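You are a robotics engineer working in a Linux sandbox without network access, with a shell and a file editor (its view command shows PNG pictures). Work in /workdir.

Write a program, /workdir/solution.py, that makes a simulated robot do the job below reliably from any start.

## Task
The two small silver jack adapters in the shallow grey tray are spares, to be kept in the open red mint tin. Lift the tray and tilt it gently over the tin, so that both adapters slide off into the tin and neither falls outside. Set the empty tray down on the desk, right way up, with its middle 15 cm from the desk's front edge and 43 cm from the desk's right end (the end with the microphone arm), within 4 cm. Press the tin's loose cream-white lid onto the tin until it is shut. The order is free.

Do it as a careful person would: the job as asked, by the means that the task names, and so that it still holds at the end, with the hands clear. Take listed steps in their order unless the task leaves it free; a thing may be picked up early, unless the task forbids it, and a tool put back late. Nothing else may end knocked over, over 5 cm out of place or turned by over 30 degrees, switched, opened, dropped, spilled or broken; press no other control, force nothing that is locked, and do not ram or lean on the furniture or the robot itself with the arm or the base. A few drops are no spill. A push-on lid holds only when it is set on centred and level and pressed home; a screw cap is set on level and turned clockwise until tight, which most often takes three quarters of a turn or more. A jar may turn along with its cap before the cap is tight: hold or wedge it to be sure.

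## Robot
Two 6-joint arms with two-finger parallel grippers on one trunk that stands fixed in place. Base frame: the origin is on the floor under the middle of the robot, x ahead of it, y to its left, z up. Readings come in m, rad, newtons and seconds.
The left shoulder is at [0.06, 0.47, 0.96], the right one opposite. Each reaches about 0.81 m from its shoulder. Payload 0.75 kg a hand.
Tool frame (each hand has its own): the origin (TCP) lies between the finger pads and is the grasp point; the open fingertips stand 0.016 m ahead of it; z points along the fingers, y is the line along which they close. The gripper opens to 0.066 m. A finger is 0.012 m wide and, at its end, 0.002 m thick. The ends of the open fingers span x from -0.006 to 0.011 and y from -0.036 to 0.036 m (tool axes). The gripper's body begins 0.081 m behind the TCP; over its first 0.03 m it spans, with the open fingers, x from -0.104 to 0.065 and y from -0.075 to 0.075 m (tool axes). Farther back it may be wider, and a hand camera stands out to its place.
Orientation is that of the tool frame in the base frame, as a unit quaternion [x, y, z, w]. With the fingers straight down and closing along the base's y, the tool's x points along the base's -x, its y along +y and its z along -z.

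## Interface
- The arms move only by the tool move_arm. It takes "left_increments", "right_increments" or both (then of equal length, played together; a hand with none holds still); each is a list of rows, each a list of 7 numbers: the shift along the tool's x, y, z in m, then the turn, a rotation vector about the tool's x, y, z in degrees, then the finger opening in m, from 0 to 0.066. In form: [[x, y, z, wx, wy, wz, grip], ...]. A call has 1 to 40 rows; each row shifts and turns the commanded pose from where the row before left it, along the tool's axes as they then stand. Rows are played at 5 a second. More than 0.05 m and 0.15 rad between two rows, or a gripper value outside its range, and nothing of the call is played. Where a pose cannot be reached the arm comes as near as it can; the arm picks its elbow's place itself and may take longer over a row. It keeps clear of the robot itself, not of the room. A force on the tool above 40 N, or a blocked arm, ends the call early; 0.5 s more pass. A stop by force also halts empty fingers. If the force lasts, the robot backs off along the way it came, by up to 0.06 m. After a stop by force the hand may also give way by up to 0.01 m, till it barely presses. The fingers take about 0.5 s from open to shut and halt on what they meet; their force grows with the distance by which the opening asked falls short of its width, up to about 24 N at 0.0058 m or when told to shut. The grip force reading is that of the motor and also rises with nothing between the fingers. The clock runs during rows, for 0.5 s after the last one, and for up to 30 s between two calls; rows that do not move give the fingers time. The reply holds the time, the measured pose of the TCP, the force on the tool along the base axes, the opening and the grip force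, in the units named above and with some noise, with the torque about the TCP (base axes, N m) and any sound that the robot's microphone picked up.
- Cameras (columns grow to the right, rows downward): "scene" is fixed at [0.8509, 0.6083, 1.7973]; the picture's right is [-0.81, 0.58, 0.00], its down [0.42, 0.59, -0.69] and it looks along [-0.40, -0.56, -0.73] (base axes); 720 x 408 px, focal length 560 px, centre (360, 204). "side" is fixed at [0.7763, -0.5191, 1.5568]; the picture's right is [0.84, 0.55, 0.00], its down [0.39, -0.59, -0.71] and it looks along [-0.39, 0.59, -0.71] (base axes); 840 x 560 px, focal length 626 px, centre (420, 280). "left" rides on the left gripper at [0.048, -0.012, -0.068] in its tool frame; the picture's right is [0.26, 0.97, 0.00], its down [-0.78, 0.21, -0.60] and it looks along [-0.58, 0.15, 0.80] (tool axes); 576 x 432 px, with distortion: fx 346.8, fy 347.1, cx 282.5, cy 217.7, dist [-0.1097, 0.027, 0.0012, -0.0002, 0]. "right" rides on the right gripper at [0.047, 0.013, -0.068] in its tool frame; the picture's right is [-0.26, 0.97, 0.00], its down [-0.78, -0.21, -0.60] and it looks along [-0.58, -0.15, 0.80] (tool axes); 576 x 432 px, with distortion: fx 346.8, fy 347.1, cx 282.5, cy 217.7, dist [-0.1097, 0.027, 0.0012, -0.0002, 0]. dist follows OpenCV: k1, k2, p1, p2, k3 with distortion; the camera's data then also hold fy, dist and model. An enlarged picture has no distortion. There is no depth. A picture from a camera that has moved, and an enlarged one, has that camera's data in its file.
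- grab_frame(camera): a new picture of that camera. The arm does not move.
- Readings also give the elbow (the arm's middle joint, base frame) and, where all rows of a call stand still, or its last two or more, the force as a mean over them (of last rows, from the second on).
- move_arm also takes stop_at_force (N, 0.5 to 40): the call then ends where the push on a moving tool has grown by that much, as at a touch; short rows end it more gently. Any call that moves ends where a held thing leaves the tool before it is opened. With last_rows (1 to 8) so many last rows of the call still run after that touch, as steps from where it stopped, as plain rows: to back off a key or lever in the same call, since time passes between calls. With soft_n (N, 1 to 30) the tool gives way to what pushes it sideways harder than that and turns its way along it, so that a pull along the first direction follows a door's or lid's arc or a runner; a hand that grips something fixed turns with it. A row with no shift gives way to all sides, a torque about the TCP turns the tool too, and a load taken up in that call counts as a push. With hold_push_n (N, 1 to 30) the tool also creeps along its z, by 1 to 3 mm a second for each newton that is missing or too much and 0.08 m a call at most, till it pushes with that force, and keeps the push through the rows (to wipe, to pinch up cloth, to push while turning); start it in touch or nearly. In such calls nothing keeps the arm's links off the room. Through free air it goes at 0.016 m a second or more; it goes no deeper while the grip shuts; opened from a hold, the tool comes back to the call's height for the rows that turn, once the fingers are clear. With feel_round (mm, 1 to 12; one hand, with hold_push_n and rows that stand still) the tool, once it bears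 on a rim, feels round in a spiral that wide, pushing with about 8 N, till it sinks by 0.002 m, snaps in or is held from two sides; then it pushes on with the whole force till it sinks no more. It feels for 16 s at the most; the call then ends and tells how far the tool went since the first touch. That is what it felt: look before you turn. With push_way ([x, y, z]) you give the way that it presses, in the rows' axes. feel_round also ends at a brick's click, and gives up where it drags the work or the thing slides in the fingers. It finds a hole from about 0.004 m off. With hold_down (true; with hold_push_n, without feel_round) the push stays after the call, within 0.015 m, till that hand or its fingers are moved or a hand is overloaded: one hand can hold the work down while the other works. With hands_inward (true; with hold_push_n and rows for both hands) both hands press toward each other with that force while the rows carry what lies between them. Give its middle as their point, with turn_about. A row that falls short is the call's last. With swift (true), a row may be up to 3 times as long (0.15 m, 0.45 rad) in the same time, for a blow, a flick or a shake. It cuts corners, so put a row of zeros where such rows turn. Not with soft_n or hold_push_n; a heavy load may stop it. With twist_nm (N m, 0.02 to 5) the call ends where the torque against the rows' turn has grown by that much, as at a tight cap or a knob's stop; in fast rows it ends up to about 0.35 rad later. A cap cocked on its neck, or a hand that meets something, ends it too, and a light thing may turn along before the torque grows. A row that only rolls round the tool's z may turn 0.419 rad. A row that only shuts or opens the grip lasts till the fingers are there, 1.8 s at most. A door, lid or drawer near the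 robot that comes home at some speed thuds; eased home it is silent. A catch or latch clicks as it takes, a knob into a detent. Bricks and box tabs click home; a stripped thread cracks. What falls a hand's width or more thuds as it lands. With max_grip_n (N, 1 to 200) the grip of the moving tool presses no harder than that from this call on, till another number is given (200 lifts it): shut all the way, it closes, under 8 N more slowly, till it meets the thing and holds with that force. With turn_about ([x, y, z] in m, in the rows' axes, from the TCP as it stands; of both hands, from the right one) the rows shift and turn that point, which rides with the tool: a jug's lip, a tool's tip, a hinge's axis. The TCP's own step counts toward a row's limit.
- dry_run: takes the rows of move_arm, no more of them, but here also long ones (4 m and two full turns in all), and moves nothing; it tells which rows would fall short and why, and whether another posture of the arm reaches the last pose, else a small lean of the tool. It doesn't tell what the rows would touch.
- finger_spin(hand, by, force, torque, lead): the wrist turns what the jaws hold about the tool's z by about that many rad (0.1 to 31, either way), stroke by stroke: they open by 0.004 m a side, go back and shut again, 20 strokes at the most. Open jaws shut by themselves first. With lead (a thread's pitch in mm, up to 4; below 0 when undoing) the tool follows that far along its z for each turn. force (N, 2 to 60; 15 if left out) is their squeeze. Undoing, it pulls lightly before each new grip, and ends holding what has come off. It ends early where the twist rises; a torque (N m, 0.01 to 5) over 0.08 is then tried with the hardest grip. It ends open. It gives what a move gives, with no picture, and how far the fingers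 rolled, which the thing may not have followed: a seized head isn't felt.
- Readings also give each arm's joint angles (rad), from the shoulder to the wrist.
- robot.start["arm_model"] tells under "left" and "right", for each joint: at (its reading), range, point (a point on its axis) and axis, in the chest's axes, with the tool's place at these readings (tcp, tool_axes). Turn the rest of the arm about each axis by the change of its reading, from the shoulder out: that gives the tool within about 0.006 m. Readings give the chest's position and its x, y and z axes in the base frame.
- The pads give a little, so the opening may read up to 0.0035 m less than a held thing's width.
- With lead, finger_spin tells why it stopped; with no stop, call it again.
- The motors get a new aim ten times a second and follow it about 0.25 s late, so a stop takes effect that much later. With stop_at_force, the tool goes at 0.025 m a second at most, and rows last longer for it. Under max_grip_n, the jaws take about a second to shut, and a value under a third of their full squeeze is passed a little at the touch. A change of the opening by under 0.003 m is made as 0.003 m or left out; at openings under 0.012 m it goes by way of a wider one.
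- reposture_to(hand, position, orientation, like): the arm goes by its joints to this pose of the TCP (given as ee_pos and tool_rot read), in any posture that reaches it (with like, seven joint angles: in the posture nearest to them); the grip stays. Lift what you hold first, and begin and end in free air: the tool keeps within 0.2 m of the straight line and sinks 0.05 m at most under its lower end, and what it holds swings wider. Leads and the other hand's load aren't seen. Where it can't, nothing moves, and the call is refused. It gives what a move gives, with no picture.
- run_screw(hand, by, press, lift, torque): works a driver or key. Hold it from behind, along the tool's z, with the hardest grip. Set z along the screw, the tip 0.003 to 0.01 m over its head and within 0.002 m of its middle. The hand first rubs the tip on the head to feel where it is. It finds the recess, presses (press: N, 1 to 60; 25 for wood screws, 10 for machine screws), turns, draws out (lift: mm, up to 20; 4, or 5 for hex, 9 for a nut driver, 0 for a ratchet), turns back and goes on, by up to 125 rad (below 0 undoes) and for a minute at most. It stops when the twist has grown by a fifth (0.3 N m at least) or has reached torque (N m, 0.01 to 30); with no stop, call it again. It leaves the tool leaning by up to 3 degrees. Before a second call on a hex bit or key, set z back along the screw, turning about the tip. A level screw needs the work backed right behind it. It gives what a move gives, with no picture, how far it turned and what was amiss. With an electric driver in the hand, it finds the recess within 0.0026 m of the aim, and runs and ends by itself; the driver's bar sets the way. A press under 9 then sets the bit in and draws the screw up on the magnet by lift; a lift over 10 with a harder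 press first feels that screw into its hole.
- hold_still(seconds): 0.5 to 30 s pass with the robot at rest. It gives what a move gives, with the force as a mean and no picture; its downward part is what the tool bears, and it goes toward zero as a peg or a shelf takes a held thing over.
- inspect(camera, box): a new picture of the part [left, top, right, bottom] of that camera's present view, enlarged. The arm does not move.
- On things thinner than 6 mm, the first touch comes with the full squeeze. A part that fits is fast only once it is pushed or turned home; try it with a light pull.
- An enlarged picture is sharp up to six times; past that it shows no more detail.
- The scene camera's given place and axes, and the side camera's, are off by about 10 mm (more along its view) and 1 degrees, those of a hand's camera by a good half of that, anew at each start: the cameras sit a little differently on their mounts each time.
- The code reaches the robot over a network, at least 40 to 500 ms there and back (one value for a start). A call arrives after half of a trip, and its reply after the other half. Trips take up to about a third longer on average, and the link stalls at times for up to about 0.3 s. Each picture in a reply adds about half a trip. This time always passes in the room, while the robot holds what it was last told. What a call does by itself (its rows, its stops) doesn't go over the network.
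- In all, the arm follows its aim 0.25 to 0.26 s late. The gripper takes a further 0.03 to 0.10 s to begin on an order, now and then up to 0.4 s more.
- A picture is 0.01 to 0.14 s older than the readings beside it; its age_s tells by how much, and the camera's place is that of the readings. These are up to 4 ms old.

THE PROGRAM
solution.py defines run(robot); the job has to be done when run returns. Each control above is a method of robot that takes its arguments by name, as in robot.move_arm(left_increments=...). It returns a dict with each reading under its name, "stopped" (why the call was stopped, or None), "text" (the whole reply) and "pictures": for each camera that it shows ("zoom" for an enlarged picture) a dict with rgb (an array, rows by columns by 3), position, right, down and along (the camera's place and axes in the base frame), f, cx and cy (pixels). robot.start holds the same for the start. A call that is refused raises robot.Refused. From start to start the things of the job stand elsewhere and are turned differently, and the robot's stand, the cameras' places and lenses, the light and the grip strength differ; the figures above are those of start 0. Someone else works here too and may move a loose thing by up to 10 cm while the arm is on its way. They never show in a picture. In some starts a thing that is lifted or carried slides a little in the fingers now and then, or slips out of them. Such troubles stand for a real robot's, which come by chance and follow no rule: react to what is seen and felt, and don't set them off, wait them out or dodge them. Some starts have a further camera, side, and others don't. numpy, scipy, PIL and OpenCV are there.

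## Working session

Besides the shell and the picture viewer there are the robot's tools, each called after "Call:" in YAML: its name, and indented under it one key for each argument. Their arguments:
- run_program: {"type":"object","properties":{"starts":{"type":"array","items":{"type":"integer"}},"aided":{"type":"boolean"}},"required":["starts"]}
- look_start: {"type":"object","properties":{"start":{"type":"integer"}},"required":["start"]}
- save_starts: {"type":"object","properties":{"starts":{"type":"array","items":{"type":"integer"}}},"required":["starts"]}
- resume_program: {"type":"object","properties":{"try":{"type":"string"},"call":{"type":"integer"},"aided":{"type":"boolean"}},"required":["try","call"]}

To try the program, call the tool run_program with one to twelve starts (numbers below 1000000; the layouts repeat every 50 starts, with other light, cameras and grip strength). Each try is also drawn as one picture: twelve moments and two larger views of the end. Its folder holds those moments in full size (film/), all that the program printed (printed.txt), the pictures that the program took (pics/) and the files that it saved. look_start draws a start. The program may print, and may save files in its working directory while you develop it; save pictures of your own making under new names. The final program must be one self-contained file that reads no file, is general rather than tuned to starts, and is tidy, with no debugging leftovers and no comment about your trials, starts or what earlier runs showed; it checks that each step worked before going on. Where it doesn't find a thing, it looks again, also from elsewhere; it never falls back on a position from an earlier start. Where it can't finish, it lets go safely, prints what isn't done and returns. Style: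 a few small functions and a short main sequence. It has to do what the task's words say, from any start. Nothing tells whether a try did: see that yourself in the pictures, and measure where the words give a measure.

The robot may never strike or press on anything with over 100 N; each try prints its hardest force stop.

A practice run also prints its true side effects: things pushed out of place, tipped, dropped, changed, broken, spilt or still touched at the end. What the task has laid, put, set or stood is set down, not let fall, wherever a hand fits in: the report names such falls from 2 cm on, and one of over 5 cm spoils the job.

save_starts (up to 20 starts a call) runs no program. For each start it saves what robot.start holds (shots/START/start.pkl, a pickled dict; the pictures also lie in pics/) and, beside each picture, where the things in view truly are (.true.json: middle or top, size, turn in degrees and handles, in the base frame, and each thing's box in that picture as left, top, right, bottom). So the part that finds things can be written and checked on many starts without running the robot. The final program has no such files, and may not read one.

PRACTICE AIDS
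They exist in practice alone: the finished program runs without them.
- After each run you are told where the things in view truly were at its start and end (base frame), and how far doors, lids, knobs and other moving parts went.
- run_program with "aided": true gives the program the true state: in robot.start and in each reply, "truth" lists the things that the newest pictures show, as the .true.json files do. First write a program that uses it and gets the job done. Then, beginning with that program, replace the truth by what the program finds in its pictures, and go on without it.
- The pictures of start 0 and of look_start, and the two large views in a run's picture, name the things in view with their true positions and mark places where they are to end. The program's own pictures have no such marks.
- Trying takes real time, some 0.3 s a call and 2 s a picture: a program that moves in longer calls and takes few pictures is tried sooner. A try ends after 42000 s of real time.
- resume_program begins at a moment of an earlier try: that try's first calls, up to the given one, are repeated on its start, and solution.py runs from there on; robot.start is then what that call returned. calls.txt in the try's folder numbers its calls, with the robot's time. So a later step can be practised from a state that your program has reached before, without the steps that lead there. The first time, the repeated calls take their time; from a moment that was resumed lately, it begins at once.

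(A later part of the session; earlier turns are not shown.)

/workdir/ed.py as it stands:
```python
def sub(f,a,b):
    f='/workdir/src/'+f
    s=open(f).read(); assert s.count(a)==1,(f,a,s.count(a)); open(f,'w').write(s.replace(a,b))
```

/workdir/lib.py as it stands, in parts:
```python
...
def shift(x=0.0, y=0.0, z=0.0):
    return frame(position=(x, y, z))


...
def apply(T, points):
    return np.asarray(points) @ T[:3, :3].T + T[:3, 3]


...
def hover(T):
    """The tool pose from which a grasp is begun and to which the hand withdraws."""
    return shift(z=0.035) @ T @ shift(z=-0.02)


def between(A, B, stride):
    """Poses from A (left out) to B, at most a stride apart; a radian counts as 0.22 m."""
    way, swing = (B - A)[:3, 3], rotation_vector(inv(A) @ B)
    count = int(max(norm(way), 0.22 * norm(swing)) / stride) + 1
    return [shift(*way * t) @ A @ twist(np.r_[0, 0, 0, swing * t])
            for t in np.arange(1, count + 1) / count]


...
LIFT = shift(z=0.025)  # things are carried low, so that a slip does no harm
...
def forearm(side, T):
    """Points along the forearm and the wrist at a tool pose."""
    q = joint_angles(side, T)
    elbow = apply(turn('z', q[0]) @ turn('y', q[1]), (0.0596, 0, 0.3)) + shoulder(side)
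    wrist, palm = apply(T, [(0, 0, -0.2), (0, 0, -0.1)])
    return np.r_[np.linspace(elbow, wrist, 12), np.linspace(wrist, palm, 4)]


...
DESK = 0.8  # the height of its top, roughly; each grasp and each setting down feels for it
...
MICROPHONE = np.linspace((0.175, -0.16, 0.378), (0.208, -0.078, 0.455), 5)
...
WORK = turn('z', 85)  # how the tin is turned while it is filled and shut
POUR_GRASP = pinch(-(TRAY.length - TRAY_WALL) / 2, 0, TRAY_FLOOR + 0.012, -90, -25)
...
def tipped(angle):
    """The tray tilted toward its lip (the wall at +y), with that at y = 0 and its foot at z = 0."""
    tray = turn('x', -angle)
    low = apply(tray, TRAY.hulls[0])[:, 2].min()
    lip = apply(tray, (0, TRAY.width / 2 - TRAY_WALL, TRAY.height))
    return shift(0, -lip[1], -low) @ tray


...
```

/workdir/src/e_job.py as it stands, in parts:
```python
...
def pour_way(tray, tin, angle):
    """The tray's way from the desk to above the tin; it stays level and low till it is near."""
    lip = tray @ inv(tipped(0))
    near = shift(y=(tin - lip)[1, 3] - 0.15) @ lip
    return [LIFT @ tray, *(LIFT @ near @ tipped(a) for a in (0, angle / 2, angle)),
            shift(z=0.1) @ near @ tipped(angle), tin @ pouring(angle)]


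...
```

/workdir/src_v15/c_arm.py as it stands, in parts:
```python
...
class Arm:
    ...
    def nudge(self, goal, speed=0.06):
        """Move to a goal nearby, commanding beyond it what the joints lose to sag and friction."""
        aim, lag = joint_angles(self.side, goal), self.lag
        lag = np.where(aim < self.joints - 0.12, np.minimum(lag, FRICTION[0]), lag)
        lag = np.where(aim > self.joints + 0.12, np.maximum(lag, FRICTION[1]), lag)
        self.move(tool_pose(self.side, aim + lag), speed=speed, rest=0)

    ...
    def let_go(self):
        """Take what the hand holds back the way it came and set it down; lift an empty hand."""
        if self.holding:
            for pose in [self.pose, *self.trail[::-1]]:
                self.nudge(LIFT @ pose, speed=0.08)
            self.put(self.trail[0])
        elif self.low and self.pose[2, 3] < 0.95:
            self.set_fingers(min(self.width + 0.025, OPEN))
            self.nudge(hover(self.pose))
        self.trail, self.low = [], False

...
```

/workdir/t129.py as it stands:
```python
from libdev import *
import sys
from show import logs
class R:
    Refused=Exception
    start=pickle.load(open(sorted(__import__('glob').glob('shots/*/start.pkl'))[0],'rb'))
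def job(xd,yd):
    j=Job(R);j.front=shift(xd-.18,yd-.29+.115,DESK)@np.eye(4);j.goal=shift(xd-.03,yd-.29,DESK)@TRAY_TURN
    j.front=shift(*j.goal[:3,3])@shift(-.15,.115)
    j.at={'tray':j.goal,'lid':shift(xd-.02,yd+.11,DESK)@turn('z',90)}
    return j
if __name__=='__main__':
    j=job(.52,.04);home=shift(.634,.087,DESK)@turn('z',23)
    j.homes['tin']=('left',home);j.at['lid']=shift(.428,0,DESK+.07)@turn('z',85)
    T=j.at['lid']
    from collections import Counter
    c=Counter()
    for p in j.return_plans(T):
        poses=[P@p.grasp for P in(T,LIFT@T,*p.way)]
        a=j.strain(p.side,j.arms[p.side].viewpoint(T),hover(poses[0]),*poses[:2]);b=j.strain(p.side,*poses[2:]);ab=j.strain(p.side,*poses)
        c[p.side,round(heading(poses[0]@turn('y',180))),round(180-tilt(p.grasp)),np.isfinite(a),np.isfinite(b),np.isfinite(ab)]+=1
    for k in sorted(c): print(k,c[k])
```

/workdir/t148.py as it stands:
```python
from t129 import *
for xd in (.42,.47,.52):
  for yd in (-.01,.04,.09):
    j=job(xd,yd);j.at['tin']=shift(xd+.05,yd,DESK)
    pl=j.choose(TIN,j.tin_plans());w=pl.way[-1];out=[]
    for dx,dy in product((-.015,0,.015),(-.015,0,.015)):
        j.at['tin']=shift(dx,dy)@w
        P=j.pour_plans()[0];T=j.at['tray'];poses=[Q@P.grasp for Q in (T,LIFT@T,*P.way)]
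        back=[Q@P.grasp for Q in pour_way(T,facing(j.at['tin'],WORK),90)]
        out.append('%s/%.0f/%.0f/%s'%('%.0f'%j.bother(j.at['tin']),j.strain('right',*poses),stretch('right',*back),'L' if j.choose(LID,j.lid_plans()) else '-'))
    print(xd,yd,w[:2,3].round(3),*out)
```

```bash
cd /workdir; python3 - <<'E'
from t129 import *
for dx,dist,lev in ((0,.15,0),(-.02,.15,0),(-.03,.15,0),(0,.17,0),(-.02,.17,0),(0,.15,10),(-.02,.15,8)):
  res=[]
  for xd in (.42,.47,.52):
    for yd in (-.01,.04,.09):
      j=job(xd,yd);tin=shift(0.43,-0.02 if yd<0 and xd<.5 else 0,DESK)@WORK
      lip=j.at['tray']@inv(tipped(0));near=shift(dx,(tin-lip)[1,3]-dist)@lip
      g=lambda X:round(1000*cdist(forearm('right',X),apply(j.front,MICROPHONE)).min())
      W=between(LIFT@j.at['tray']@POUR_GRASP,LIFT@near@tipped(lev)@POUR_GRASP,0.01)
      res.append('%d/%d'%(min(map(g,W)),min(g(hover(X)) for X in W)))
  print(dx,dist,lev,*res)
E
grep -h "microphone boom turns" runs/0[3-6]*/report.txt 2>/dev/null | head -1; ls runs/075_start138
```

```text
0 0.15 0 97/64 101/67 120/88 108/72 112/74 127/91 119/78 123/81 135/96
-0.02 0.15 0 104/70 109/73 125/91 113/75 117/78 131/93 122/80 127/84 137/95
-0.03 0.15 0 107/73 113/77 128/93 115/77 120/81 134/94 123/82 129/85 139/97
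0 0.17 0 97/64 104/72 129/100 108/72 114/76 135/103 119/78 124/82 142/106
-0.02 0.17 0 105/71 112/76 133/102 114/76 119/81 139/103 122/81 128/85 144/105
0 0.15 10 99/63 102/64 111/70 107/67 109/67 115/71 116/73 115/70 120/72
-0.02 0.15 8 104/68 109/70 119/78 112/72 115/72 124/78 119/75 121/75 127/78
calls.txt
film
film.png
log.pkl
moves.txt
pics
printed.txt
solution.py
trace.txt
```

```bash
cd /workdir; cat > e1.py <<'E'
from ed import sub
sub('e_job.py','near = shift(y=(tin - lip)[1, 3] - 0.15) @ lip','near = shift(-0.02, (tin - lip)[1, 3] - 0.15) @ lip')
sub('c_arm.py','''            self.nudge(hover(self.pose))
''','''            self.nudge(hover(inv(LIFT) @ self.pose if self.trail else self.pose))
''')
E
python3 e1.py; ./mk.sh log; python3 t148.py | cut -c1-130; python3 lint.py; for r in 075_start213 075_start136; do grep -E "POUR|marks" runs/$r/trace.txt | cut -c1-110 | tail -13; done
```

```text
0.42 -0.01 [ 0.43 -0.02] 0/0/0/L 0/0/0/L 5/0/0/L 3/0/0/L 0/0/0/L 3/0/0/L 8/0/0/L 3/0/0/L 0/0/0/L
0.42 0.04 [ 0.43 -0.  ] 0/0/0/L 0/0/0/L 0/0/0/L 0/0/0/L 0/0/0/L 0/0/0/L 1/0/0/L 0/0/0/L 0/0/0/L
0.42 0.09 [ 0.43 -0.  ] 0/0/0/L 0/0/0/L 0/0/0/L 0/0/0/L 0/0/0/L 0/0/0/L 1/0/0/L 0/0/0/L 0/0/0/L
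0.47 -0.01 [ 0.43 -0.02] 0/0/0/L 0/0/0/L 3/0/0/L 3/0/0/L 0/0/0/L 5/0/0/L 8/0/0/L 3/0/0/L 6/0/0/L
0.47 0.04 [ 0.43 -0.  ] 0/0/0/L 0/0/0/L 0/0/0/L 0/0/0/L 0/0/0/L 0/0/0/L 1/0/0/L 0/0/0/L 0/0/0/L
0.47 0.09 [ 0.43 -0.  ] 0/0/0/L 0/0/0/L 0/0/0/L 0/0/0/L 0/0/0/L 0/0/0/L 1/0/0/L 0/0/0/L 0/0/0/L
0.52 -0.01 [ 0.43 -0.  ] 0/0/0/L 0/0/0/L 0/0/0/L 0/0/0/L 0/0/0/L 3/0/0/L 1/0/0/L 1/0/0/L 8/0/0/L
0.52 0.04 [ 0.43 -0.  ] 0/0/0/L 0/0/0/L 0/0/0/L 0/0/0/L 0/0/0/L 0/0/0/L 1/0/0/L 0/0/0/L 0/0/0/L
0.52 0.09 [ 0.43 -0.  ] 0/0/0/L 0/0/0/L 0/0/0/L 0/0/0/L 0/0/0/L 0/0/0/L 1/0/0/L 0/0/0/L 0/0/0/L
undefined set() unused {'run'}
long fit 27
230 #64 marks 10,-11
268 POUR 65 64 tin 431,-4 lip -0,-3 gap 25 ad ['-18,-10,106', '11,-14,111']
274 POUR 65 68 tin 431,-4 lip -6,-11 gap 28 ad ['-24,-18,109', '6,-22,115']
280 POUR 70 69 tin 431,-4 lip -9,-10 gap 24 ad ['-26,-17,104', '4,-21,110']
286 POUR 78 81 tin 431,-4 lip -6,-15 gap 19 ad ['-24,-20,97', '6,-23,104']
292 POUR 86 85 tin 431,-4 lip -9,-11 gap 10 ad ['-27,-16,88', '4,-18,95']
298 POUR 93 95 tin 432,-4 lip -6,-12 gap 11 ad ['-24,-16,89', '2,-1,8']
304 POUR 100 101 tin 432,-4 lip -7,-14 gap 12 ad ['-25,-17,90', '2,-1,8']
310 POUR 107 108 tin 432,-4 lip 0,-13 gap 14 ad ['-17,-17,93', '2,-1,8']
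316 POUR 114 116 tin 432,-4 lip 7,-13 gap 13 ad ['-5,17,13', '2,-1,8']
322 POUR 120 121 tin 432,-4 lip 5,-12 gap 14 ad ['-5,17,13', '2,-1,8']
345 #91 marks None
355 #95 marks None
304 #83 marks -8,34
342 POUR 65 61 tin 427,7 lip 7,-17 gap 16 ad ['1,-25,97', '52,-26,97']
348 POUR 65 65 tin 427,7 lip -5,-10 gap 27 ad ['-12,-17,107', '40,-18,106']
354 POUR 70 69 tin 427,7 lip -3,-11 gap 23 ad ['-10,-18,103', '41,-19,102']
360 POUR 78 77 tin 427,7 lip -5,-14 gap 16 ad ['-11,-21,95', '41,-23,94']
366 POUR 86 86 tin 427,7 lip -6,-13 gap 11 ad ['-12,-19,90', '39,-20,88']
372 POUR 93 94 tin 427,7 lip 1,-11 gap 12 ad ['-6,-15,89', '46,-14,89']
378 POUR 100 101 tin 427,7 lip -2,-12 gap 12 ad ['-8,-15,90', '44,-15,89']
384 POUR 107 108 tin 427,7 lip -15,-13 gap 11 ad ['-22,-14,89', '30,-14,88']
390 POUR 114 115 tin 427,8 lip -26,-12 gap 12 ad ['4,17,8', '21,-4,25']
396 POUR 120 121 tin 427,8 lip -25,-11 gap 14 ad ['4,17,8', '21,-4,25']
419 #110 marks None
429 #114 marks None
```

Call:
run_program:
  starts: [301,302,305,309,310,314,317,319,320,323,326,327]
  aided: true

```text
start 301: the program ran to its end; ended at 597 s after 377 calls; force stops 0; side effects: none; picture: runs/076_start301/film.png
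truly, at the start (base frame, m): badge blank tray middle [0.5, -0.13, 0.807], turned -90.0 degrees; mint tin middle [0.579, 0.003, 0.835], turned 19.0 degrees; jack adapter middle [0.5, -0.146, 0.809], turned -90.0 degrees; jack adapter middle [0.509, -0.121, 0.809], turned -90.0 degrees; studio desk top [0.52, 0.04, 0.8], turned -90.0 degrees; microphone boom middle [0.522, -0.286, 1.223], turned to 45.0 degrees (shut -5.0, open 45.0); mint tin lid middle [0.5, 0.15, 0.806], turned -90.0 degrees; microphone arm middle [0.395, -0.579, 0.965], turned to -20.0 degrees (shut -20.0, open 80.0)
truly, at the end (base frame, m): badge blank tray middle [0.496, -0.248, 0.807], turned -113.0 degrees; mint tin middle [0.573, 0.005, 0.835], turned 29.0 degrees; jack adapter middle [0.568, 0.021, 0.808], turned 28.0 degrees; jack adapter middle [0.578, 0.006, 0.808], turned 22.0 degrees; studio desk top [0.52, 0.04, 0.8], turned -90.0 degrees; headphones middle [0.521, 0.395, 0.842], turned -70.0 degrees; microphone arm middle [0.395, -0.579, 0.965], turned to -20.0 degrees (shut -20.0, open 80.0); microphone boom middle [0.522, -0.286, 1.223], turned to 45.0 degrees (shut -5.0, open 45.0); computer mouse middle [0.44, -0.43, 0.679], turned -98.0 degrees; right arrow key middle [0.367, -0.041, 0.678], slid to -0.0 (shut 0.0, open 0.002); down arrow key middle [0.367, -0.022, 0.678], slid to -0.0 (shut 0.0, open 0.002); up arrow key middle [0.387, -0.022, 0.678], slid to -0.0 (shut 0.0, open 0.002); left arrow key middle [0.367, -0.002, 0.678], slid to -0.0 (shut 0.0, open 0.002); computer keyboard middle [0.409, 0.12, 0.667], turned -90.0 degrees; headphone lead middle [0.495, 0.573, 0.808]; right control key middle [0.367, 0.054, 0.678], slid to -0.0 (shut 0.0, open 0.002)
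truly, parts that move: microphone boom turns from -5 (shut) to 45 (open) degrees: 45 at the start, 45 to 45 on the way, 45 at the end; microphone arm turns from -20 (shut) to 80 (open) degrees: -20 at the start, -20 to -20 on the way, -20 at the end; function key slides from 0 (shut) to 2 (open) mm: -0 at the start, -0 to -0 on the way, -0 at the end; space bar slides from 0 (shut) to 2 (open) mm: -0 at the start, -0 to -0 on the way, -0 at the end; left alt key slides from 0 (shut) to 2 (open) mm: -0 at the start, -0 to -0 on the way, -0 at the end; left control key slides from 0 (shut) to 2 (open) mm: -0 at the start, -0 to -0 on the way, -0 at the end; right alt key slides from 0 (shut) to 2 (open) mm: -0 at the start, -0 to -0 on the way, -0 at the end; slash key slides from 0 (shut) to 2 (open) mm: -0 at the start, -0 to -0 on the way, -0 at the end
The job is done.

start 302: the program ran to its end; ended at 563 s after 401 calls; force stops 0; side effects: red tin was pushed out of place; picture: runs/076_start302/film.png
truly, at the start (base frame, m): badge blank tray middle [0.4, -0.18, 0.807], turned -90.0 degrees; mint tin middle [0.509, 0.019, 0.835], turned 78.0 degrees; jack adapter middle [0.4, -0.196, 0.809], turned -90.0 degrees; jack adapter middle [0.409, -0.171, 0.809], turned -90.0 degrees; studio desk top [0.42, -0.01, 0.8], turned -90.0 degrees; microphone boom middle [0.422, -0.336, 1.223], turned to 45.0 degrees (shut -5.0, open 45.0); mint tin lid middle [0.4, 0.1, 0.806], turned -90.0 degrees; headphones middle [0.421, 0.344, 0.842], turned -70.0 degrees; gate pedal footswitch middle [0.566, -0.192, 0.847], slid to -0.0 (shut 0.0, open 0.004); chorus pedal footswitch middle [0.596, -0.117, 0.847], slid to -0.0 (shut 0.0, open 0.004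)
truly, at the end (base frame, m): badge blank tray middle [0.378, -0.288, 0.807], turned -113.0 degrees; mint tin middle [0.544, 0.07, 0.835], turned 92.0 degrees; jack adapter middle [0.557, 0.064, 0.808], turned 80.0 degrees; jack adapter middle [0.542, 0.08, 0.808], turned -135.0 degrees; studio desk top [0.42, -0.01, 0.8], turned -90.0 degrees; headphones middle [0.421, 0.344, 0.842], turned -70.0 degrees; microphone boom middle [0.422, -0.336, 1.223], turned to 45.0 degrees (shut -5.0, open 45.0); headphone lead middle [0.396, 0.523, 0.808]; right arrow key middle [0.267, -0.091, 0.678], slid to -0.0 (shut 0.0, open 0.002); microphone arm middle [0.294, -0.629, 0.965], turned to -20.0 degrees (shut -20.0, open 80.0); down arrow key middle [0.267, -0.072, 0.678], slid to -0.0 (shut 0.0, open 0.002); left arrow key middle [0.267, -0.052, 0.678], slid to -0.0 (shut 0.0, open 0.002); gate pedal footswitch middle [0.566, -0.192, 0.847], slid to -0.0 (shut 0.0, open 0.004); space bar middle [0.267, 0.11, 0.678], slid to -0.0 (shut 0.0, open 0.002); mint tin lid middle [0.544, 0.07, 0.876], turned -87.0 degrees; right control key middle [0.267, 0.004, 0.678], slid to -0.0 (shut 0.0, open 0.002)
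truly, parts that move: microphone boom turns from -5 (shut) to 45 (open) degrees: 45 at the start, 45 to 45 on the way, 45 at the end; gate pedal footswitch slides from 0 (shut) to 4 (open) mm: -0 at the start, -0 to -0 on the way, -0 at the end; chorus pedal footswitch slides from 0 (shut) to 4 (open) mm: -0 at the start, -0 to -0 on the way, -0 at the end; microphone arm turns from -20 (shut) to 80 (open) degrees: -20 at the start, -20 to -20 on the way, -20 at the end; monitor controller mono switch turns from 0 (shut) to 38 (open) degrees: -0 at the start, -0 to -0 on the way, -0 at the end; monitor controller mute switch turns from 0 (shut) to 38 (open) degrees: -0 at the start, -0 to -0 on the way, -0 at the end; left alt key slides from 0 (shut) to 2 (open) mm: -0 at the start, -0 to -0 on the way, -0 at the end; function key slides from 0 (shut) to 2 (open) mm: -0 at the start, -0 to -0 on the way, -0 at the end
Trouble: the tin is not seen where it should be.
The job is done.

start 305: the program ran to its end; ended at 441 s after 346 calls; force stops 0; side effects: none; picture: runs/076_start305/film.png
truly, at the start (base frame, m): badge blank tray middle [0.5, -0.18, 0.807], turned -90.0 degrees; mint tin middle [0.564, -0.014, 0.835], turned 71.0 degrees; jack adapter middle [0.5, -0.196, 0.809], turned -90.0 degrees; jack adapter middle [0.509, -0.171, 0.809], turned -90.0 degrees; studio desk top [0.52, -0.01, 0.8], turned -90.0 degrees; microphone boom middle [0.522, -0.336, 1.223], turned to 45.0 degrees (shut -5.0, open 45.0); mint tin lid middle [0.5, 0.1, 0.806], turned -90.0 degrees
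truly, at the end (base frame, m): badge blank tray middle [0.491, -0.296, 0.807], turned -112.0 degrees; mint tin middle [0.563, -0.019, 0.835], turned 73.0 degrees; jack adapter middle [0.565, -0.029, 0.813], turned 33.0 degrees; jack adapter middle [0.55, -0.018, 0.808], turned 81.0 degrees; studio desk top [0.52, -0.01, 0.8], turned -90.0 degrees; headphones middle [0.521, 0.345, 0.842], turned -70.0 degrees; right arrow key middle [0.367, -0.091, 0.678], slid to -0.0 (shut 0.0, open 0.002); down arrow key middle [0.367, -0.072, 0.678], slid to -0.0 (shut 0.0, open 0.002); microphone arm middle [0.395, -0.629, 0.965], turned to -20.0 degrees (shut -20.0, open 80.0); up arrow key middle [0.387, -0.072, 0.678], slid to -0.0 (shut 0.0, open 0.002); left arrow key middle [0.367, -0.052, 0.678], slid to -0.0 (shut 0.0, open 0.002); microphone boom middle [0.522, -0.336, 1.223], turned to 45.0 degrees (shut -5.0, open 45.0); headphone lead middle [0.495, 0.523, 0.808]; computer mouse middle [0.44, -0.48, 0.679], turned -98.0 degrees; right shift key middle [0.391, -0.006, 0.678], slid to -0.0 (shut 0.0, open 0.002); enter key middle [0.412, -0.013, 0.678], slid to -0.0 (shut 0.0, open 0.002)
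truly, parts that move: microphone boom turns from -5 (shut) to 45 (open) degrees: 45 at the start, 45 to 45 on the way, 45 at the end; left alt key slides from 0 (shut) to 2 (open) mm: -0 at the start, -0 to -0 on the way, -0 at the end; function key slides from 0 (shut) to 2 (open) mm: -0 at the start, -0 to -0 on the way, -0 at the end; left control key slides from 0 (shut) to 2 (open) mm: -0 at the start, -0 to -0 on the way, -0 at the end; space bar slides from 0 (shut) to 2 (open) mm: -0 at the start, -0 to -0 on the way, -0 at the end; m key slides from 0 (shut) to 2 (open) mm: -0 at the start, -0 to -0 on the way, -0 at the end; comma key slides from 0 (shut) to 2 (open) mm: -0 at the start, -0 to -0 on the way, -0 at the end; full stop key slides from 0 (shut) to 2 (open) mm: -0 at the start, -0 to -0 on the way, -0 at the end
The job is done.

start 309: the program ran to its end; ended at 625 s after 382 calls; force stops 0; side effects: none; picture: runs/076_start309/film.png
truly, at the start (base frame, m): badge blank tray middle [0.5, -0.18, 0.807], turned -90.0 degrees; mint tin middle [0.574, 0.057, 0.835], turned 99.0 degrees; jack adapter middle [0.5, -0.196, 0.809], turned -90.0 degrees; jack adapter middle [0.509, -0.171, 0.809], turned -90.0 degrees; studio desk top [0.52, -0.01, 0.8], turned -90.0 degrees; microphone boom middle [0.522, -0.336, 1.223], turned to 45.0 degrees (shut -5.0, open 45.0); mint tin lid middle [0.5, 0.1, 0.806], turned -90.0 degrees; headphones middle [0.521, 0.344, 0.842], turned -70.0 degrees
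truly, at the end (base frame, m): badge blank tray middle [0.48, -0.301, 0.807], turned -118.0 degrees; mint tin middle [0.58, 0.068, 0.835], turned 98.0 degrees; jack adapter middle [0.572, 0.064, 0.808], turned 117.0 degrees; jack adapter middle [0.569, 0.092, 0.827], turned -120.0 degrees; studio desk top [0.52, -0.01, 0.8], turned -90.0 degrees; headphones middle [0.521, 0.344, 0.842], turned -70.0 degrees; right arrow key middle [0.367, -0.091, 0.678], slid to -0.0 (shut 0.0, open 0.002); microphone arm middle [0.394, -0.629, 0.965], turned to -20.0 degrees (shut -20.0, open 80.0); down arrow key middle [0.367, -0.072, 0.678], slid to -0.0 (shut 0.0, open 0.002); microphone boom middle [0.522, -0.336, 1.223], turned to 45.0 degrees (shut -5.0, open 45.0); up arrow key middle [0.387, -0.072, 0.678], slid to -0.0 (shut 0.0, open 0.002); left arrow key middle [0.367, -0.052, 0.678], slid to -0.0 (shut 0.0, open 0.002); headphone lead middle [0.496, 0.523, 0.808]; space bar middle [0.367, 0.11, 0.678], slid to -0.0 (shut 0.0, open 0.002); computer mouse middle [0.44, -0.48, 0.679], turned -98.0 degrees; mint tin lid middle [0.58, 0.068, 0.876], turned -82.0 degrees
truly, parts that move: microphone boom turns from -5 (shut) to 45 (open) degrees: 45 at the start, 45 to 45 on the way, 45 at the end; left alt key slides from 0 (shut) to 2 (open) mm: -0 at the start, -0 to -0 on the way, -0 at the end; function key slides from 0 (shut) to 2 (open) mm: -0 at the start, -0 to -0 on the way, -0 at the end; left control key slides from 0 (shut) to 2 (open) mm: -0 at the start, -0 to -0 on the way, -0 at the end; space bar slides from 0 (shut) to 2 (open) mm: -0 at the start, -0 to -0 on the way, -0 at the end; m key slides from 0 (shut) to 2 (open) mm: -0 at the start, -0 to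 -0 on the way, -0 at the end; comma key slides from 0 (shut) to 2 (open) mm: -0 at the start, -0 to -0 on the way, -0 at the end; full stop key slides from 0 (shut) to 2 (open) mm: -0 at the start, -0 to -0 on the way, -0 at the end
The job is done.

start 310: the program ran to its end; ended at 604 s after 367 calls; force stops 0; side effects: none; picture: runs/076_start310/film.png
truly, at the start (base frame, m): badge blank tray middle [0.4, -0.13, 0.807], turned -90.0 degrees; mint tin middle [0.321, 0.052, 0.835], turned 168.0 degrees; jack adapter middle [0.4, -0.146, 0.809], turned -90.0 degrees; jack adapter middle [0.409, -0.121, 0.809], turned -90.0 degrees; studio desk top [0.42, 0.04, 0.8], turned -90.0 degrees; microphone boom middle [0.422, -0.286, 1.223], turned to 45.0 degrees (shut -5.0, open 45.0); mint tin lid middle [0.4, 0.15, 0.806], turned -90.0 degrees; gate pedal footswitch middle [0.566, -0.142, 0.847], slid to -0.0 (shut 0.0, open 0.004); headphones middle [0.421, 0.395, 0.842], turned -70.0 degrees; chorus pedal footswitch middle [0.596, -0.067, 0.847], slid to -0.0 (shut 0.0, open 0.004); preamp power switch middle [0.632, -0.239, 0.911], turned to 38.0 degrees (shut 0.0, open 38.0); full stop key middle [0.291, 0.104, 0.678], slid to -0.0 (shut 0.0, open 0.002); comma key middle [0.291, 0.123, 0.678], slid to -0.0 (shut 0.0, open 0.002); slash key middle [0.291, 0.084, 0.678], slid to -0.0 (shut 0.0, open 0.002); m key middle [0.291, 0.143, 0.678], slid to -0.0 (shut 0.0, open 0.002)
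truly, at the end (base frame, m): badge blank tray middle [0.397, -0.254, 0.807], turned -112.0 degrees; mint tin middle [0.309, 0.047, 0.835], turned 164.0 degrees; jack adapter middle [0.298, 0.032, 0.808], turned 163.0 degrees; jack adapter middle [0.31, 0.044, 0.808], turned 170.0 degrees; studio desk top [0.42, 0.04, 0.8], turned -90.0 degrees; headphones middle [0.421, 0.395, 0.842], turned -70.0 degrees; mint tin lid middle [0.309, 0.047, 0.876], turned -15.0 degrees; microphone arm middle [0.295, -0.579, 0.965], turned to -20.0 degrees (shut -20.0, open 80.0); microphone boom middle [0.422, -0.286, 1.223], turned to 45.0 degrees (shut -5.0, open 45.0); left shift key middle [0.291, 0.285, 0.678], slid to -0.0 (shut 0.0, open 0.002); z key middle [0.291, 0.26, 0.678], slid to -0.0 (shut 0.0, open 0.002); x key middle [0.291, 0.24, 0.678], slid to -0.0 (shut 0.0, open 0.002); c key middle [0.291, 0.221, 0.678], slid to -0.0 (shut 0.0, open 0.002); v key middle [0.291, 0.201, 0.678], slid to -0.0 (shut 0.0, open 0.002); b key middle [0.291, 0.182, 0.678], slid to -0.0 (shut 0.0, open 0.002); n key middle [0.291, 0.162, 0.678], slid to -0.0 (shut 0.0, open 0.002)
truly, parts that move: microphone boom turns from -5 (shut) to 45 (open) degrees: 45 at the start, 45 to 45 on the way, 45 at the end; gate pedal footswitch slides from 0 (shut) to 4 (open) mm: -0 at the start, -0 to -0 on the way, -0 at the end; chorus pedal footswitch slides from 0 (shut) to 4 (open) mm: -0 at the start, -0 to -0 on the way, -0 at the end; preamp power switch turns from 0 (shut) to 38 (open) degrees: 38 at the start, 38 to 38 on the way, 38 at the end; full stop key slides from 0 (shut) to 2 (open) mm: -0 at the start, -0 to -0 on the way, -0 at the end; comma key slides from 0 (shut) to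 2 (open) mm: -0 at the start, -0 to -0 on the way, -0 at the end; slash key slides from 0 (shut) to 2 (open) mm: -0 at the start, -0 to -0 on the way, -0 at the end; m key slides from 0 (shut) to 2 (open) mm: -0 at the start, -0 to -0 on the way, -0 at the end
The job is done.

start 314: the program ran to its end; ended at 547 s after 356 calls; force stops 0; side effects: red tin was pushed out of place; picture: runs/076_start314/film.png
truly, at the start (base frame, m): badge blank tray middle [0.45, -0.13, 0.807], turned -90.0 degrees; mint tin middle [0.557, 0.056, 0.835], turned -96.0 degrees; jack adapter middle [0.45, -0.146, 0.809], turned -90.0 degrees; jack adapter middle [0.459, -0.121, 0.809], turned -90.0 degrees; studio desk top [0.47, 0.04, 0.8], turned -90.0 degrees; microphone boom middle [0.472, -0.286, 1.223], turned to 45.0 degrees (shut -5.0, open 45.0); mint tin lid middle [0.45, 0.15, 0.806], turned -90.0 degrees; gate pedal footswitch middle [0.616, -0.142, 0.847], slid to -0.0 (shut 0.0, open 0.004); headphones middle [0.471, 0.394, 0.842], turned -70.0 degrees; preamp power switch middle [0.682, -0.24, 0.911], turned to 38.0 degrees (shut 0.0, open 38.0); microphone arm middle [0.344, -0.579, 0.965], turned to -20.0 degrees (shut -20.0, open 80.0); chorus pedal footswitch middle [0.646, -0.068, 0.847], slid to -0.0 (shut 0.0, open 0.004); preamp phantom switch middle [0.682, -0.285, 0.902], turned to -0.0 degrees (shut 0.0, open 38.0)
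truly, at the end (base frame, m): badge blank tray middle [0.444, -0.253, 0.807], turned -113.0 degrees; mint tin middle [0.605, 0.099, 0.835], turned -75.0 degrees; jack adapter middle [0.587, 0.101, 0.813], turned 105.0 degrees; jack adapter middle [0.606, 0.1, 0.808], turned -126.0 degrees; studio desk top [0.47, 0.04, 0.8], turned -90.0 degrees; headphones middle [0.471, 0.394, 0.842], turned -70.0 degrees; microphone arm middle [0.344, -0.579, 0.965], turned to -20.0 degrees (shut -20.0, open 80.0); microphone boom middle [0.472, -0.286, 1.223], turned to 45.0 degrees (shut -5.0, open 45.0); computer mouse middle [0.39, -0.43, 0.679], turned -98.0 degrees; right arrow key middle [0.317, -0.041, 0.678], slid to -0.0 (shut 0.0, open 0.002); headphone lead middle [0.446, 0.573, 0.808]; down arrow key middle [0.317, -0.022, 0.678], slid to -0.0 (shut 0.0, open 0.002); computer keyboard middle [0.359, 0.12, 0.667], turned -90.0 degrees; left arrow key middle [0.317, -0.002, 0.678], slid to -0.0 (shut 0.0, open 0.002); gate pedal footswitch middle [0.616, -0.142, 0.847], slid to -0.0 (shut 0.0, open 0.004); mint tin lid middle [0.605, 0.099, 0.876], turned -75.0 degrees
truly, parts that move: microphone boom turns from -5 (shut) to 45 (open) degrees: 45 at the start, 45 to 45 on the way, 45 at the end; gate pedal footswitch slides from 0 (shut) to 4 (open) mm: -0 at the start, -0 to -0 on the way, -0 at the end; preamp power switch turns from 0 (shut) to 38 (open) degrees: 38 at the start, 38 to 38 on the way, 38 at the end; microphone arm turns from -20 (shut) to 80 (open) degrees: -20 at the start, -20 to -20 on the way, -20 at the end; chorus pedal footswitch slides from 0 (shut) to 4 (open) mm: -0 at the start, -0 to -0 on the way, -0 at the end; preamp phantom switch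 turns from 0 (shut) to 38 (open) degrees: -0 at the start, -0 to -0 on the way, -0 at the end; right arrow key slides from 0 (shut) to 2 (open) mm: -0 at the start, -0 to -0 on the way, -0 at the end; function key slides from 0 (shut) to 2 (open) mm: -0 at the start, -0 to -0 on the way, -0 at the end
Trouble: the tin is not seen where it should be.
The job is done.

start 317: the program ran to its end; ended at 465 s after 346 calls; force stops 0; side effects: none; picture: runs/076_start317/film.png
truly, at the start (base frame, m): badge blank tray middle [0.45, -0.18, 0.807], turned -90.0 degrees; mint tin middle [0.551, 0.077, 0.835], turned 103.0 degrees; jack adapter middle [0.45, -0.196, 0.809], turned -90.0 degrees; jack adapter middle [0.459, -0.171, 0.809], turned -90.0 degrees; studio desk top [0.47, -0.01, 0.8], turned -90.0 degrees; microphone boom middle [0.472, -0.336, 1.223], turned to 45.0 degrees (shut -5.0, open 45.0); mint tin lid middle [0.45, 0.1, 0.806], turned -90.0 degrees; headphones middle [0.471, 0.344, 0.842], turned -70.0 degrees
truly, at the end (base frame, m): badge blank tray middle [0.426, -0.294, 0.807], turned -113.0 degrees; mint tin middle [0.569, 0.077, 0.835], turned 99.0 degrees; jack adapter middle [0.567, 0.087, 0.808], turned 43.0 degrees; jack adapter middle [0.57, 0.072, 0.813], turned 94.0 degrees; studio desk top [0.47, -0.01, 0.8], turned -90.0 degrees; headphones middle [0.471, 0.344, 0.842], turned -70.0 degrees; microphone boom middle [0.472, -0.336, 1.223], turned to 45.0 degrees (shut -5.0, open 45.0); right arrow key middle [0.317, -0.091, 0.678], slid to -0.0 (shut 0.0, open 0.002); headphone lead middle [0.446, 0.523, 0.808]; microphone arm middle [0.344, -0.629, 0.965], turned to -20.0 degrees (shut -20.0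, open 80.0); down arrow key middle [0.317, -0.072, 0.678], slid to -0.0 (shut 0.0, open 0.002); up arrow key middle [0.337, -0.072, 0.678], slid to -0.0 (shut 0.0, open 0.002); left arrow key middle [0.317, -0.052, 0.678], slid to -0.0 (shut 0.0, open 0.002); computer mouse middle [0.39, -0.48, 0.679], turned -98.0 degrees; space bar middle [0.317, 0.11, 0.678], slid to -0.0 (shut 0.0, open 0.002); right shift key middle [0.341, -0.006, 0.678], slid to -0.0 (shut 0.0, open 0.002)
truly, parts that move: microphone boom turns from -5 (shut) to 45 (open) degrees: 45 at the start, 45 to 45 on the way, 45 at the end; right arrow key slides from 0 (shut) to 2 (open) mm: -0 at the start, -0 to -0 on the way, -0 at the end; down arrow key slides from 0 (shut) to 2 (open) mm: -0 at the start, -0 to -0 on the way, -0 at the end; left arrow key slides from 0 (shut) to 2 (open) mm: -0 at the start, -0 to -0 on the way, -0 at the end; left alt key slides from 0 (shut) to 2 (open) mm: -0 at the start, -0 to -0 on the way, -0 at the end; left control key slides from 0 (shut) to 2 (open) mm: -0 at the start, -0 to -0 on the way, -0 at the end; function key slides from 0 (shut) to 2 (open) mm: -0 at the start, -0 to -0 on the way, -0 at the end; left shift key slides from 0 (shut) to 2 (open) mm: -0 at the start, -0 to -0 on the way, -0 at the end
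The job is done.

start 319: the program ran to its end; ended at 565 s after 370 calls; force stops 0; side effects: none; picture: runs/076_start319/film.png
truly, at the start (base frame, m): badge blank tray middle [0.45, -0.13, 0.807], turned -90.0 degrees; mint tin middle [0.354, 0.059, 0.835], turned 120.0 degrees; jack adapter middle [0.45, -0.146, 0.809], turned -90.0 degrees; jack adapter middle [0.459, -0.121, 0.809], turned -90.0 degrees; studio desk top [0.47, 0.04, 0.8], turned -90.0 degrees; microphone boom middle [0.472, -0.286, 1.223], turned to 45.0 degrees (shut -5.0, open 45.0); mint tin lid middle [0.45, 0.15, 0.806], turned -90.0 degrees; headphones middle [0.471, 0.395, 0.842], turned -70.0 degrees; gate pedal footswitch middle [0.616, -0.142, 0.847], slid to -0.0 (shut 0.0, open 0.004)
truly, at the end (base frame, m): badge blank tray middle [0.435, -0.236, 0.807], turned -111.0 degrees; mint tin middle [0.366, 0.055, 0.835], turned 119.0 degrees; jack adapter middle [0.367, 0.054, 0.808], turned 131.0 degrees; jack adapter middle [0.358, 0.046, 0.808], turned 125.0 degrees; studio desk top [0.47, 0.04, 0.8], turned -90.0 degrees; headphones middle [0.471, 0.395, 0.842], turned -70.0 degrees; mint tin lid middle [0.366, 0.055, 0.876], turned -60.0 degrees; microphone arm middle [0.345, -0.579, 0.965], turned to -20.0 degrees (shut -20.0, open 80.0); microphone boom middle [0.472, -0.286, 1.223], turned to 45.0 degrees (shut -5.0, open 45.0); headphone lead middle [0.445, 0.573, 0.808]; computer keyboard middle [0.359, 0.12, 0.667], turned -90.0 degrees; gate pedal footswitch middle [0.616, -0.142, 0.847], slid to -0.0 (shut 0.0, open 0.004); vocal microphone lead middle [0.498, -0.608, 0.824]
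truly, parts that move: microphone boom turns from -5 (shut) to 45 (open) degrees: 45 at the start, 45 to 45 on the way, 45 at the end; gate pedal footswitch slides from 0 (shut) to 4 (open) mm: -0 at the start, -0 to -0 on the way, -0 at the end; microphone arm turns from -20 (shut) to 80 (open) degrees: -20 at the start, -20 to -20 on the way, -20 at the end; function key slides from 0 (shut) to 2 (open) mm: -0 at the start, -0 to -0 on the way, -0 at the end; left alt key slides from 0 (shut) to 2 (open) mm: -0 at the start, -0 to -0 on the way, -0 at the end; c key slides from 0 (shut) to 2 (open) mm: -0 at the start, -0 to -0 on the way, -0 at the end; v key slides from 0 (shut) to 2 (open) mm: -0 at the start, -0 to -0 on the way, -0 at the end; x key slides from 0 (shut) to 2 (open) mm: -0 at the start, -0 to -0 on the way, -0 at the end
The job is done.

start 320: the program ran to its end; ended at 489 s after 372 calls; force stops 0; side effects: none; picture: runs/076_start320/film.png
truly, at the start (base frame, m): badge blank tray middle [0.4, -0.08, 0.807], turned -90.0 degrees; mint tin middle [0.358, 0.068, 0.835], turned -51.0 degrees; jack adapter middle [0.4, -0.096, 0.809], turned -90.0 degrees; jack adapter middle [0.409, -0.071, 0.809], turned -90.0 degrees; studio desk top [0.42, 0.09, 0.8], turned -90.0 degrees; microphone boom middle [0.422, -0.236, 1.223], turned to 45.0 degrees (shut -5.0, open 45.0); mint tin lid middle [0.4, 0.2, 0.806], turned -90.0 degrees; gate pedal footswitch middle [0.566, -0.092, 0.847], slid to -0.0 (shut 0.0, open 0.004); chorus pedal footswitch middle [0.596, -0.017, 0.847], slid to -0.0 (shut 0.0, open 0.004); preamp power switch middle [0.632, -0.189, 0.911], turned to 38.0 degrees (shut 0.0, open 38.0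); headphones middle [0.421, 0.445, 0.842], turned -70.0 degrees; gate pedal middle [0.6, -0.095, 0.82], turned -95.0 degrees; right alt key middle [0.267, 0.134, 0.678], slid to -0.0 (shut 0.0, open 0.002); right control key middle [0.267, 0.104, 0.678], slid to -0.0 (shut 0.0, open 0.002)
truly, at the end (base frame, m): badge blank tray middle [0.374, -0.211, 0.807], turned -115.0 degrees; mint tin middle [0.358, 0.062, 0.835], turned -52.0 degrees; jack adapter middle [0.356, 0.063, 0.808], turned 131.0 degrees; jack adapter middle [0.349, 0.057, 0.827], turned 21.0 degrees; studio desk top [0.42, 0.09, 0.8], turned -90.0 degrees; headphones middle [0.421, 0.445, 0.842], turned -70.0 degrees; microphone arm middle [0.295, -0.529, 0.965], turned to -20.0 degrees (shut -20.0, open 80.0); mint tin lid middle [0.358, 0.063, 0.876], turned -52.0 degrees; microphone boom middle [0.422, -0.236, 1.223], turned to 45.0 degrees (shut -5.0, open 45.0); space bar middle [0.267, 0.21, 0.678], slid to -0.0 (shut 0.0, open 0.002); right alt key middle [0.267, 0.134, 0.678], slid to -0.0 (shut 0.0, open 0.002); computer keyboard middle [0.309, 0.17, 0.667], turned -90.0 degrees; right control key middle [0.267, 0.104, 0.678], slid to -0.0 (shut 0.0, open 0.002); vocal microphone lead middle [0.448, -0.558, 0.824]; right arrow key middle [0.267, 0.009, 0.678], slid to -0.0 (shut 0.0, open 0.002); gate pedal footswitch middle [0.566, -0.092, 0.847], slid to -0.0 (shut 0.0, open 0.004)
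truly, parts that move: microphone boom turns from -5 (shut) to 45 (open) degrees: 45 at the start, 45 to 45 on the way, 45 at the end; gate pedal footswitch slides from 0 (shut) to 4 (open) mm: -0 at the start, -0 to -0 on the way, -0 at the end; chorus pedal footswitch slides from 0 (shut) to 4 (open) mm: -0 at the start, -0 to -0 on the way, -0 at the end; preamp power switch turns from 0 (shut) to 38 (open) degrees: 38 at the start, 38 to 38 on the way, 38 at the end; right alt key slides from 0 (shut) to 2 (open) mm: -0 at the start, -0 to -0 on the way, -0 at the end; right control key slides from 0 (shut) to 2 (open) mm: -0 at the start, -0 to -0 on the way, -0 at the end; microphone arm turns from -20 (shut) to 80 (open) degrees: -20 at the start, -20 to -20 on the way, -20 at the end; space bar slides from 0 (shut) to 2 (open) mm: -0 at the start, -0 to -0 on the way, -0 at the end
The job is done.

start 323: the program ran to its end; ended at 490 s after 336 calls; force stops 0; side effects: none; picture: runs/076_start323/film.png
truly, at the start (base frame, m): badge blank tray middle [0.45, -0.13, 0.807], turned -90.0 degrees; mint tin middle [0.533, 0.118, 0.835], turned 74.0 degrees; jack adapter middle [0.45, -0.146, 0.809], turned -90.0 degrees; jack adapter middle [0.459, -0.121, 0.809], turned -90.0 degrees; studio desk top [0.47, 0.04, 0.8], turned -90.0 degrees; microphone boom middle [0.472, -0.286, 1.223], turned to 45.0 degrees (shut -5.0, open 45.0); mint tin lid middle [0.45, 0.15, 0.806], turned -90.0 degrees; headphones middle [0.471, 0.395, 0.842], turned -70.0 degrees; space bar middle [0.317, 0.16, 0.678], slid to -0.0 (shut 0.0, open 0.002)
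truly, at the end (base frame, m): badge blank tray middle [0.436, -0.25, 0.807], turned -110.0 degrees; mint tin middle [0.544, 0.12, 0.835], turned 82.0 degrees; jack adapter middle [0.542, 0.126, 0.813], turned 93.0 degrees; jack adapter middle [0.542, 0.108, 0.808], turned 136.0 degrees; studio desk top [0.47, 0.04, 0.8], turned -90.0 degrees; headphones middle [0.471, 0.395, 0.842], turned -70.0 degrees; microphone arm middle [0.345, -0.579, 0.965], turned to -20.0 degrees (shut -20.0, open 80.0); left alt key middle [0.317, 0.257, 0.678], slid to -0.0 (shut 0.0, open 0.002); microphone boom middle [0.472, -0.286, 1.223], turned to 45.0 degrees (shut -5.0, open 45.0); function key middle [0.317, 0.232, 0.678], slid to -0.0 (shut 0.0, open 0.002); computer mouse middle [0.39, -0.43, 0.679], turned -98.0 degrees; space bar middle [0.317, 0.16, 0.678], slid to -0.0 (shut 0.0, open 0.002); mint tin lid middle [0.544, 0.12, 0.876], turned -96.0 degrees; right arrow key middle [0.317, -0.041, 0.678], slid to -0.0 (shut 0.0, open 0.002); comma key middle [0.341, 0.123, 0.678], slid to -0.0 (shut 0.0, open 0.002); down arrow key middle [0.317, -0.022, 0.678], slid to -0.0 (shut 0.0, open 0.002)
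truly, parts that move: microphone boom turns from -5 (shut) to 45 (open) degrees: 45 at the start, 45 to 45 on the way, 45 at the end; space bar slides from 0 (shut) to 2 (open) mm: -0 at the start, -0 to -0 on the way, -0 at the end; microphone arm turns from -20 (shut) to 80 (open) degrees: -20 at the start, -20 to -20 on the way, -20 at the end; right arrow key slides from 0 (shut) to 2 (open) mm: -0 at the start, -0 to -0 on the way, -0 at the end; down arrow key slides from 0 (shut) to 2 (open) mm: -0 at the start, -0 to -0 on the way, -0 at the end; function key slides from 0 (shut) to 2 (open) mm: -0 at the start, -0 to -0 on the way, -0 at the end; v key slides from 0 (shut) to 2 (open) mm: -0 at the start, -0 to -0 on the way, -0 at the end; c key slides from 0 (shut) to 2 (open) mm: -0 at the start, -0 to -0 on the way, -0 at the end
The job is done.

start 326: the program ran to its end; ended at 779 s after 571 calls; force stops 0; side effects: none; picture: runs/076_start326/film.png
truly, at the start (base frame, m): badge blank tray middle [0.45, -0.13, 0.807], turned -90.0 degrees; mint tin middle [0.365, 0.042, 0.835], turned -153.0 degrees; jack adapter middle [0.45, -0.146, 0.809], turned -90.0 degrees; jack adapter middle [0.459, -0.121, 0.809], turned -90.0 degrees; studio desk top [0.47, 0.04, 0.8], turned -90.0 degrees; microphone boom middle [0.472, -0.286, 1.223], turned to 45.0 degrees (shut -5.0, open 45.0); mint tin lid middle [0.45, 0.15, 0.806], turned -90.0 degrees; headphones middle [0.471, 0.394, 0.842], turned -70.0 degrees; gate pedal footswitch middle [0.616, -0.142, 0.847], slid to -0.0 (shut 0.0, open 0.004)
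truly, at the end (base frame, m): badge blank tray middle [0.44, -0.234, 0.807], turned -112.0 degrees; mint tin middle [0.364, 0.04, 0.835], turned -152.0 degrees; jack adapter middle [0.361, 0.049, 0.808], turned 13.0 degrees; jack adapter middle [0.36, 0.038, 0.808], turned 13.0 degrees; studio desk top [0.47, 0.04, 0.8], turned -90.0 degrees; headphones middle [0.471, 0.394, 0.842], turned -70.0 degrees; mint tin lid middle [0.364, 0.04, 0.876], turned -153.0 degrees; microphone arm middle [0.344, -0.579, 0.965], turned to -20.0 degrees (shut -20.0, open 80.0); microphone boom middle [0.472, -0.286, 1.223], turned to 45.0 degrees (shut -5.0, open 45.0); right arrow key middle [0.317, -0.041, 0.678], slid to -0.0 (shut 0.0, open 0.002); up arrow key middle [0.337, -0.022, 0.678], slid to -0.0 (shut 0.0, open 0.002); headphone lead middle [0.446, 0.573, 0.808]; computer keyboard middle [0.359, 0.12, 0.667], turned -90.0 degrees; gate pedal footswitch middle [0.616, -0.142, 0.847], slid to -0.0 (shut 0.0, open 0.004)
truly, parts that move: microphone boom turns from -5 (shut) to 45 (open) degrees: 45 at the start, 45 to 45 on the way, 45 at the end; gate pedal footswitch slides from 0 (shut) to 4 (open) mm: -0 at the start, -0 to -0 on the way, -0 at the end; microphone arm turns from -20 (shut) to 80 (open) degrees: -20 at the start, -20 to -20 on the way, -20 at the end; right arrow key slides from 0 (shut) to 2 (open) mm: -0 at the start, -0 to -0 on the way, -0 at the end; down arrow key slides from 0 (shut) to 2 (open) mm: -0 at the start, -0 to -0 on the way, -0 at the end; function key slides from 0 (shut) to 2 (open) mm: -0 at the start, -0 to -0 on the way, -0 at the end; v key slides from 0 (shut) to 2 (open) mm: -0 at the start, -0 to -0 on the way, -0 at the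 end; c key slides from 0 (shut) to 2 (open) mm: -0 at the start, -0 to -0 on the way, -0 at the end
Trouble: the right arm has stopped in row 5 (right hand): the held thing left the tool; the commanded pose is now the measured one.
Trouble: the right arm has stopped in row 6 (right hand): the held thing left the tool; the commanded pose is now the measured one.
The job is done.

start 327: the program ran to its end; ended at 466 s after 348 calls; force stops 0; side effects: none; picture: runs/076_start327/film.png
truly, at the start (base frame, m): badge blank tray middle [0.45, -0.13, 0.807], turned -90.0 degrees; mint tin middle [0.532, 0.067, 0.835], turned 98.0 degrees; jack adapter middle [0.45, -0.146, 0.809], turned -90.0 degrees; jack adapter middle [0.459, -0.121, 0.809], turned -90.0 degrees; studio desk top [0.47, 0.04, 0.8], turned -90.0 degrees; microphone boom middle [0.472, -0.286, 1.223], turned to 45.0 degrees (shut -5.0, open 45.0); mint tin lid middle [0.45, 0.15, 0.806], turned -90.0 degrees; headphones middle [0.471, 0.395, 0.842], turned -70.0 degrees; gate pedal footswitch middle [0.616, -0.142, 0.847], slid to -0.0 (shut 0.0, open 0.004)
truly, at the end (base frame, m): badge blank tray middle [0.433, -0.24, 0.807], turned -110.0 degrees; mint tin middle [0.473, 0.059, 0.835], turned 101.0 degrees; jack adapter middle [0.486, 0.068, 0.808], turned 100.0 degrees; jack adapter middle [0.459, 0.052, 0.808], turned 100.0 degrees; studio desk top [0.47, 0.04, 0.8], turned -90.0 degrees; headphones middle [0.471, 0.395, 0.842], turned -70.0 degrees; microphone arm middle [0.345, -0.579, 0.965], turned to -20.0 degrees (shut -20.0, open 80.0); microphone boom middle [0.472, -0.286, 1.223], turned to 45.0 degrees (shut -5.0, open 45.0); mint tin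 lid middle [0.473, 0.059, 0.876], turned -79.0 degrees; computer mouse middle [0.39, -0.43, 0.679], turned -98.0 degrees; right arrow key middle [0.317, -0.041, 0.678], slid to -0.0 (shut 0.0, open 0.002); down arrow key middle [0.317, -0.022, 0.678], slid to -0.0 (shut 0.0, open 0.002); computer keyboard middle [0.359, 0.12, 0.667], turned -90.0 degrees; left arrow key middle [0.317, -0.002, 0.678], slid to -0.0 (shut 0.0, open 0.002); gate pedal footswitch middle [0.616, -0.142, 0.847], slid to -0.0 (shut 0.0, open 0.004); vocal microphone lead middle [0.498, -0.608, 0.824]
truly, parts that move: microphone boom turns from -5 (shut) to 45 (open) degrees: 45 at the start, 45 to 45 on the way, 45 at the end; gate pedal footswitch slides from 0 (shut) to 4 (open) mm: -0 at the start, -0 to -0 on the way, -0 at the end; microphone arm turns from -20 (shut) to 80 (open) degrees: -20 at the start, -20 to -20 on the way, -20 at the end; function key slides from 0 (shut) to 2 (open) mm: -0 at the start, -0 to -0 on the way, -0 at the end; space bar slides from 0 (shut) to 2 (open) mm: -0 at the start, -0 to -0 on the way, -0 at the end; left alt key slides from 0 (shut) to 2 (open) mm: -0 at the start, -0 to -0 on the way, -0 at the end; right alt key slides from 0 (shut) to 2 (open) mm: -0 at the start, -0 to -0 on the way, -0 at the end; right control key slides from 0 (shut) to 2 (open) mm: -0 at the start, -0 to -0 on the way, -0 at the end
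Trouble: the tin is not seen where it should be.
The job is done.
```

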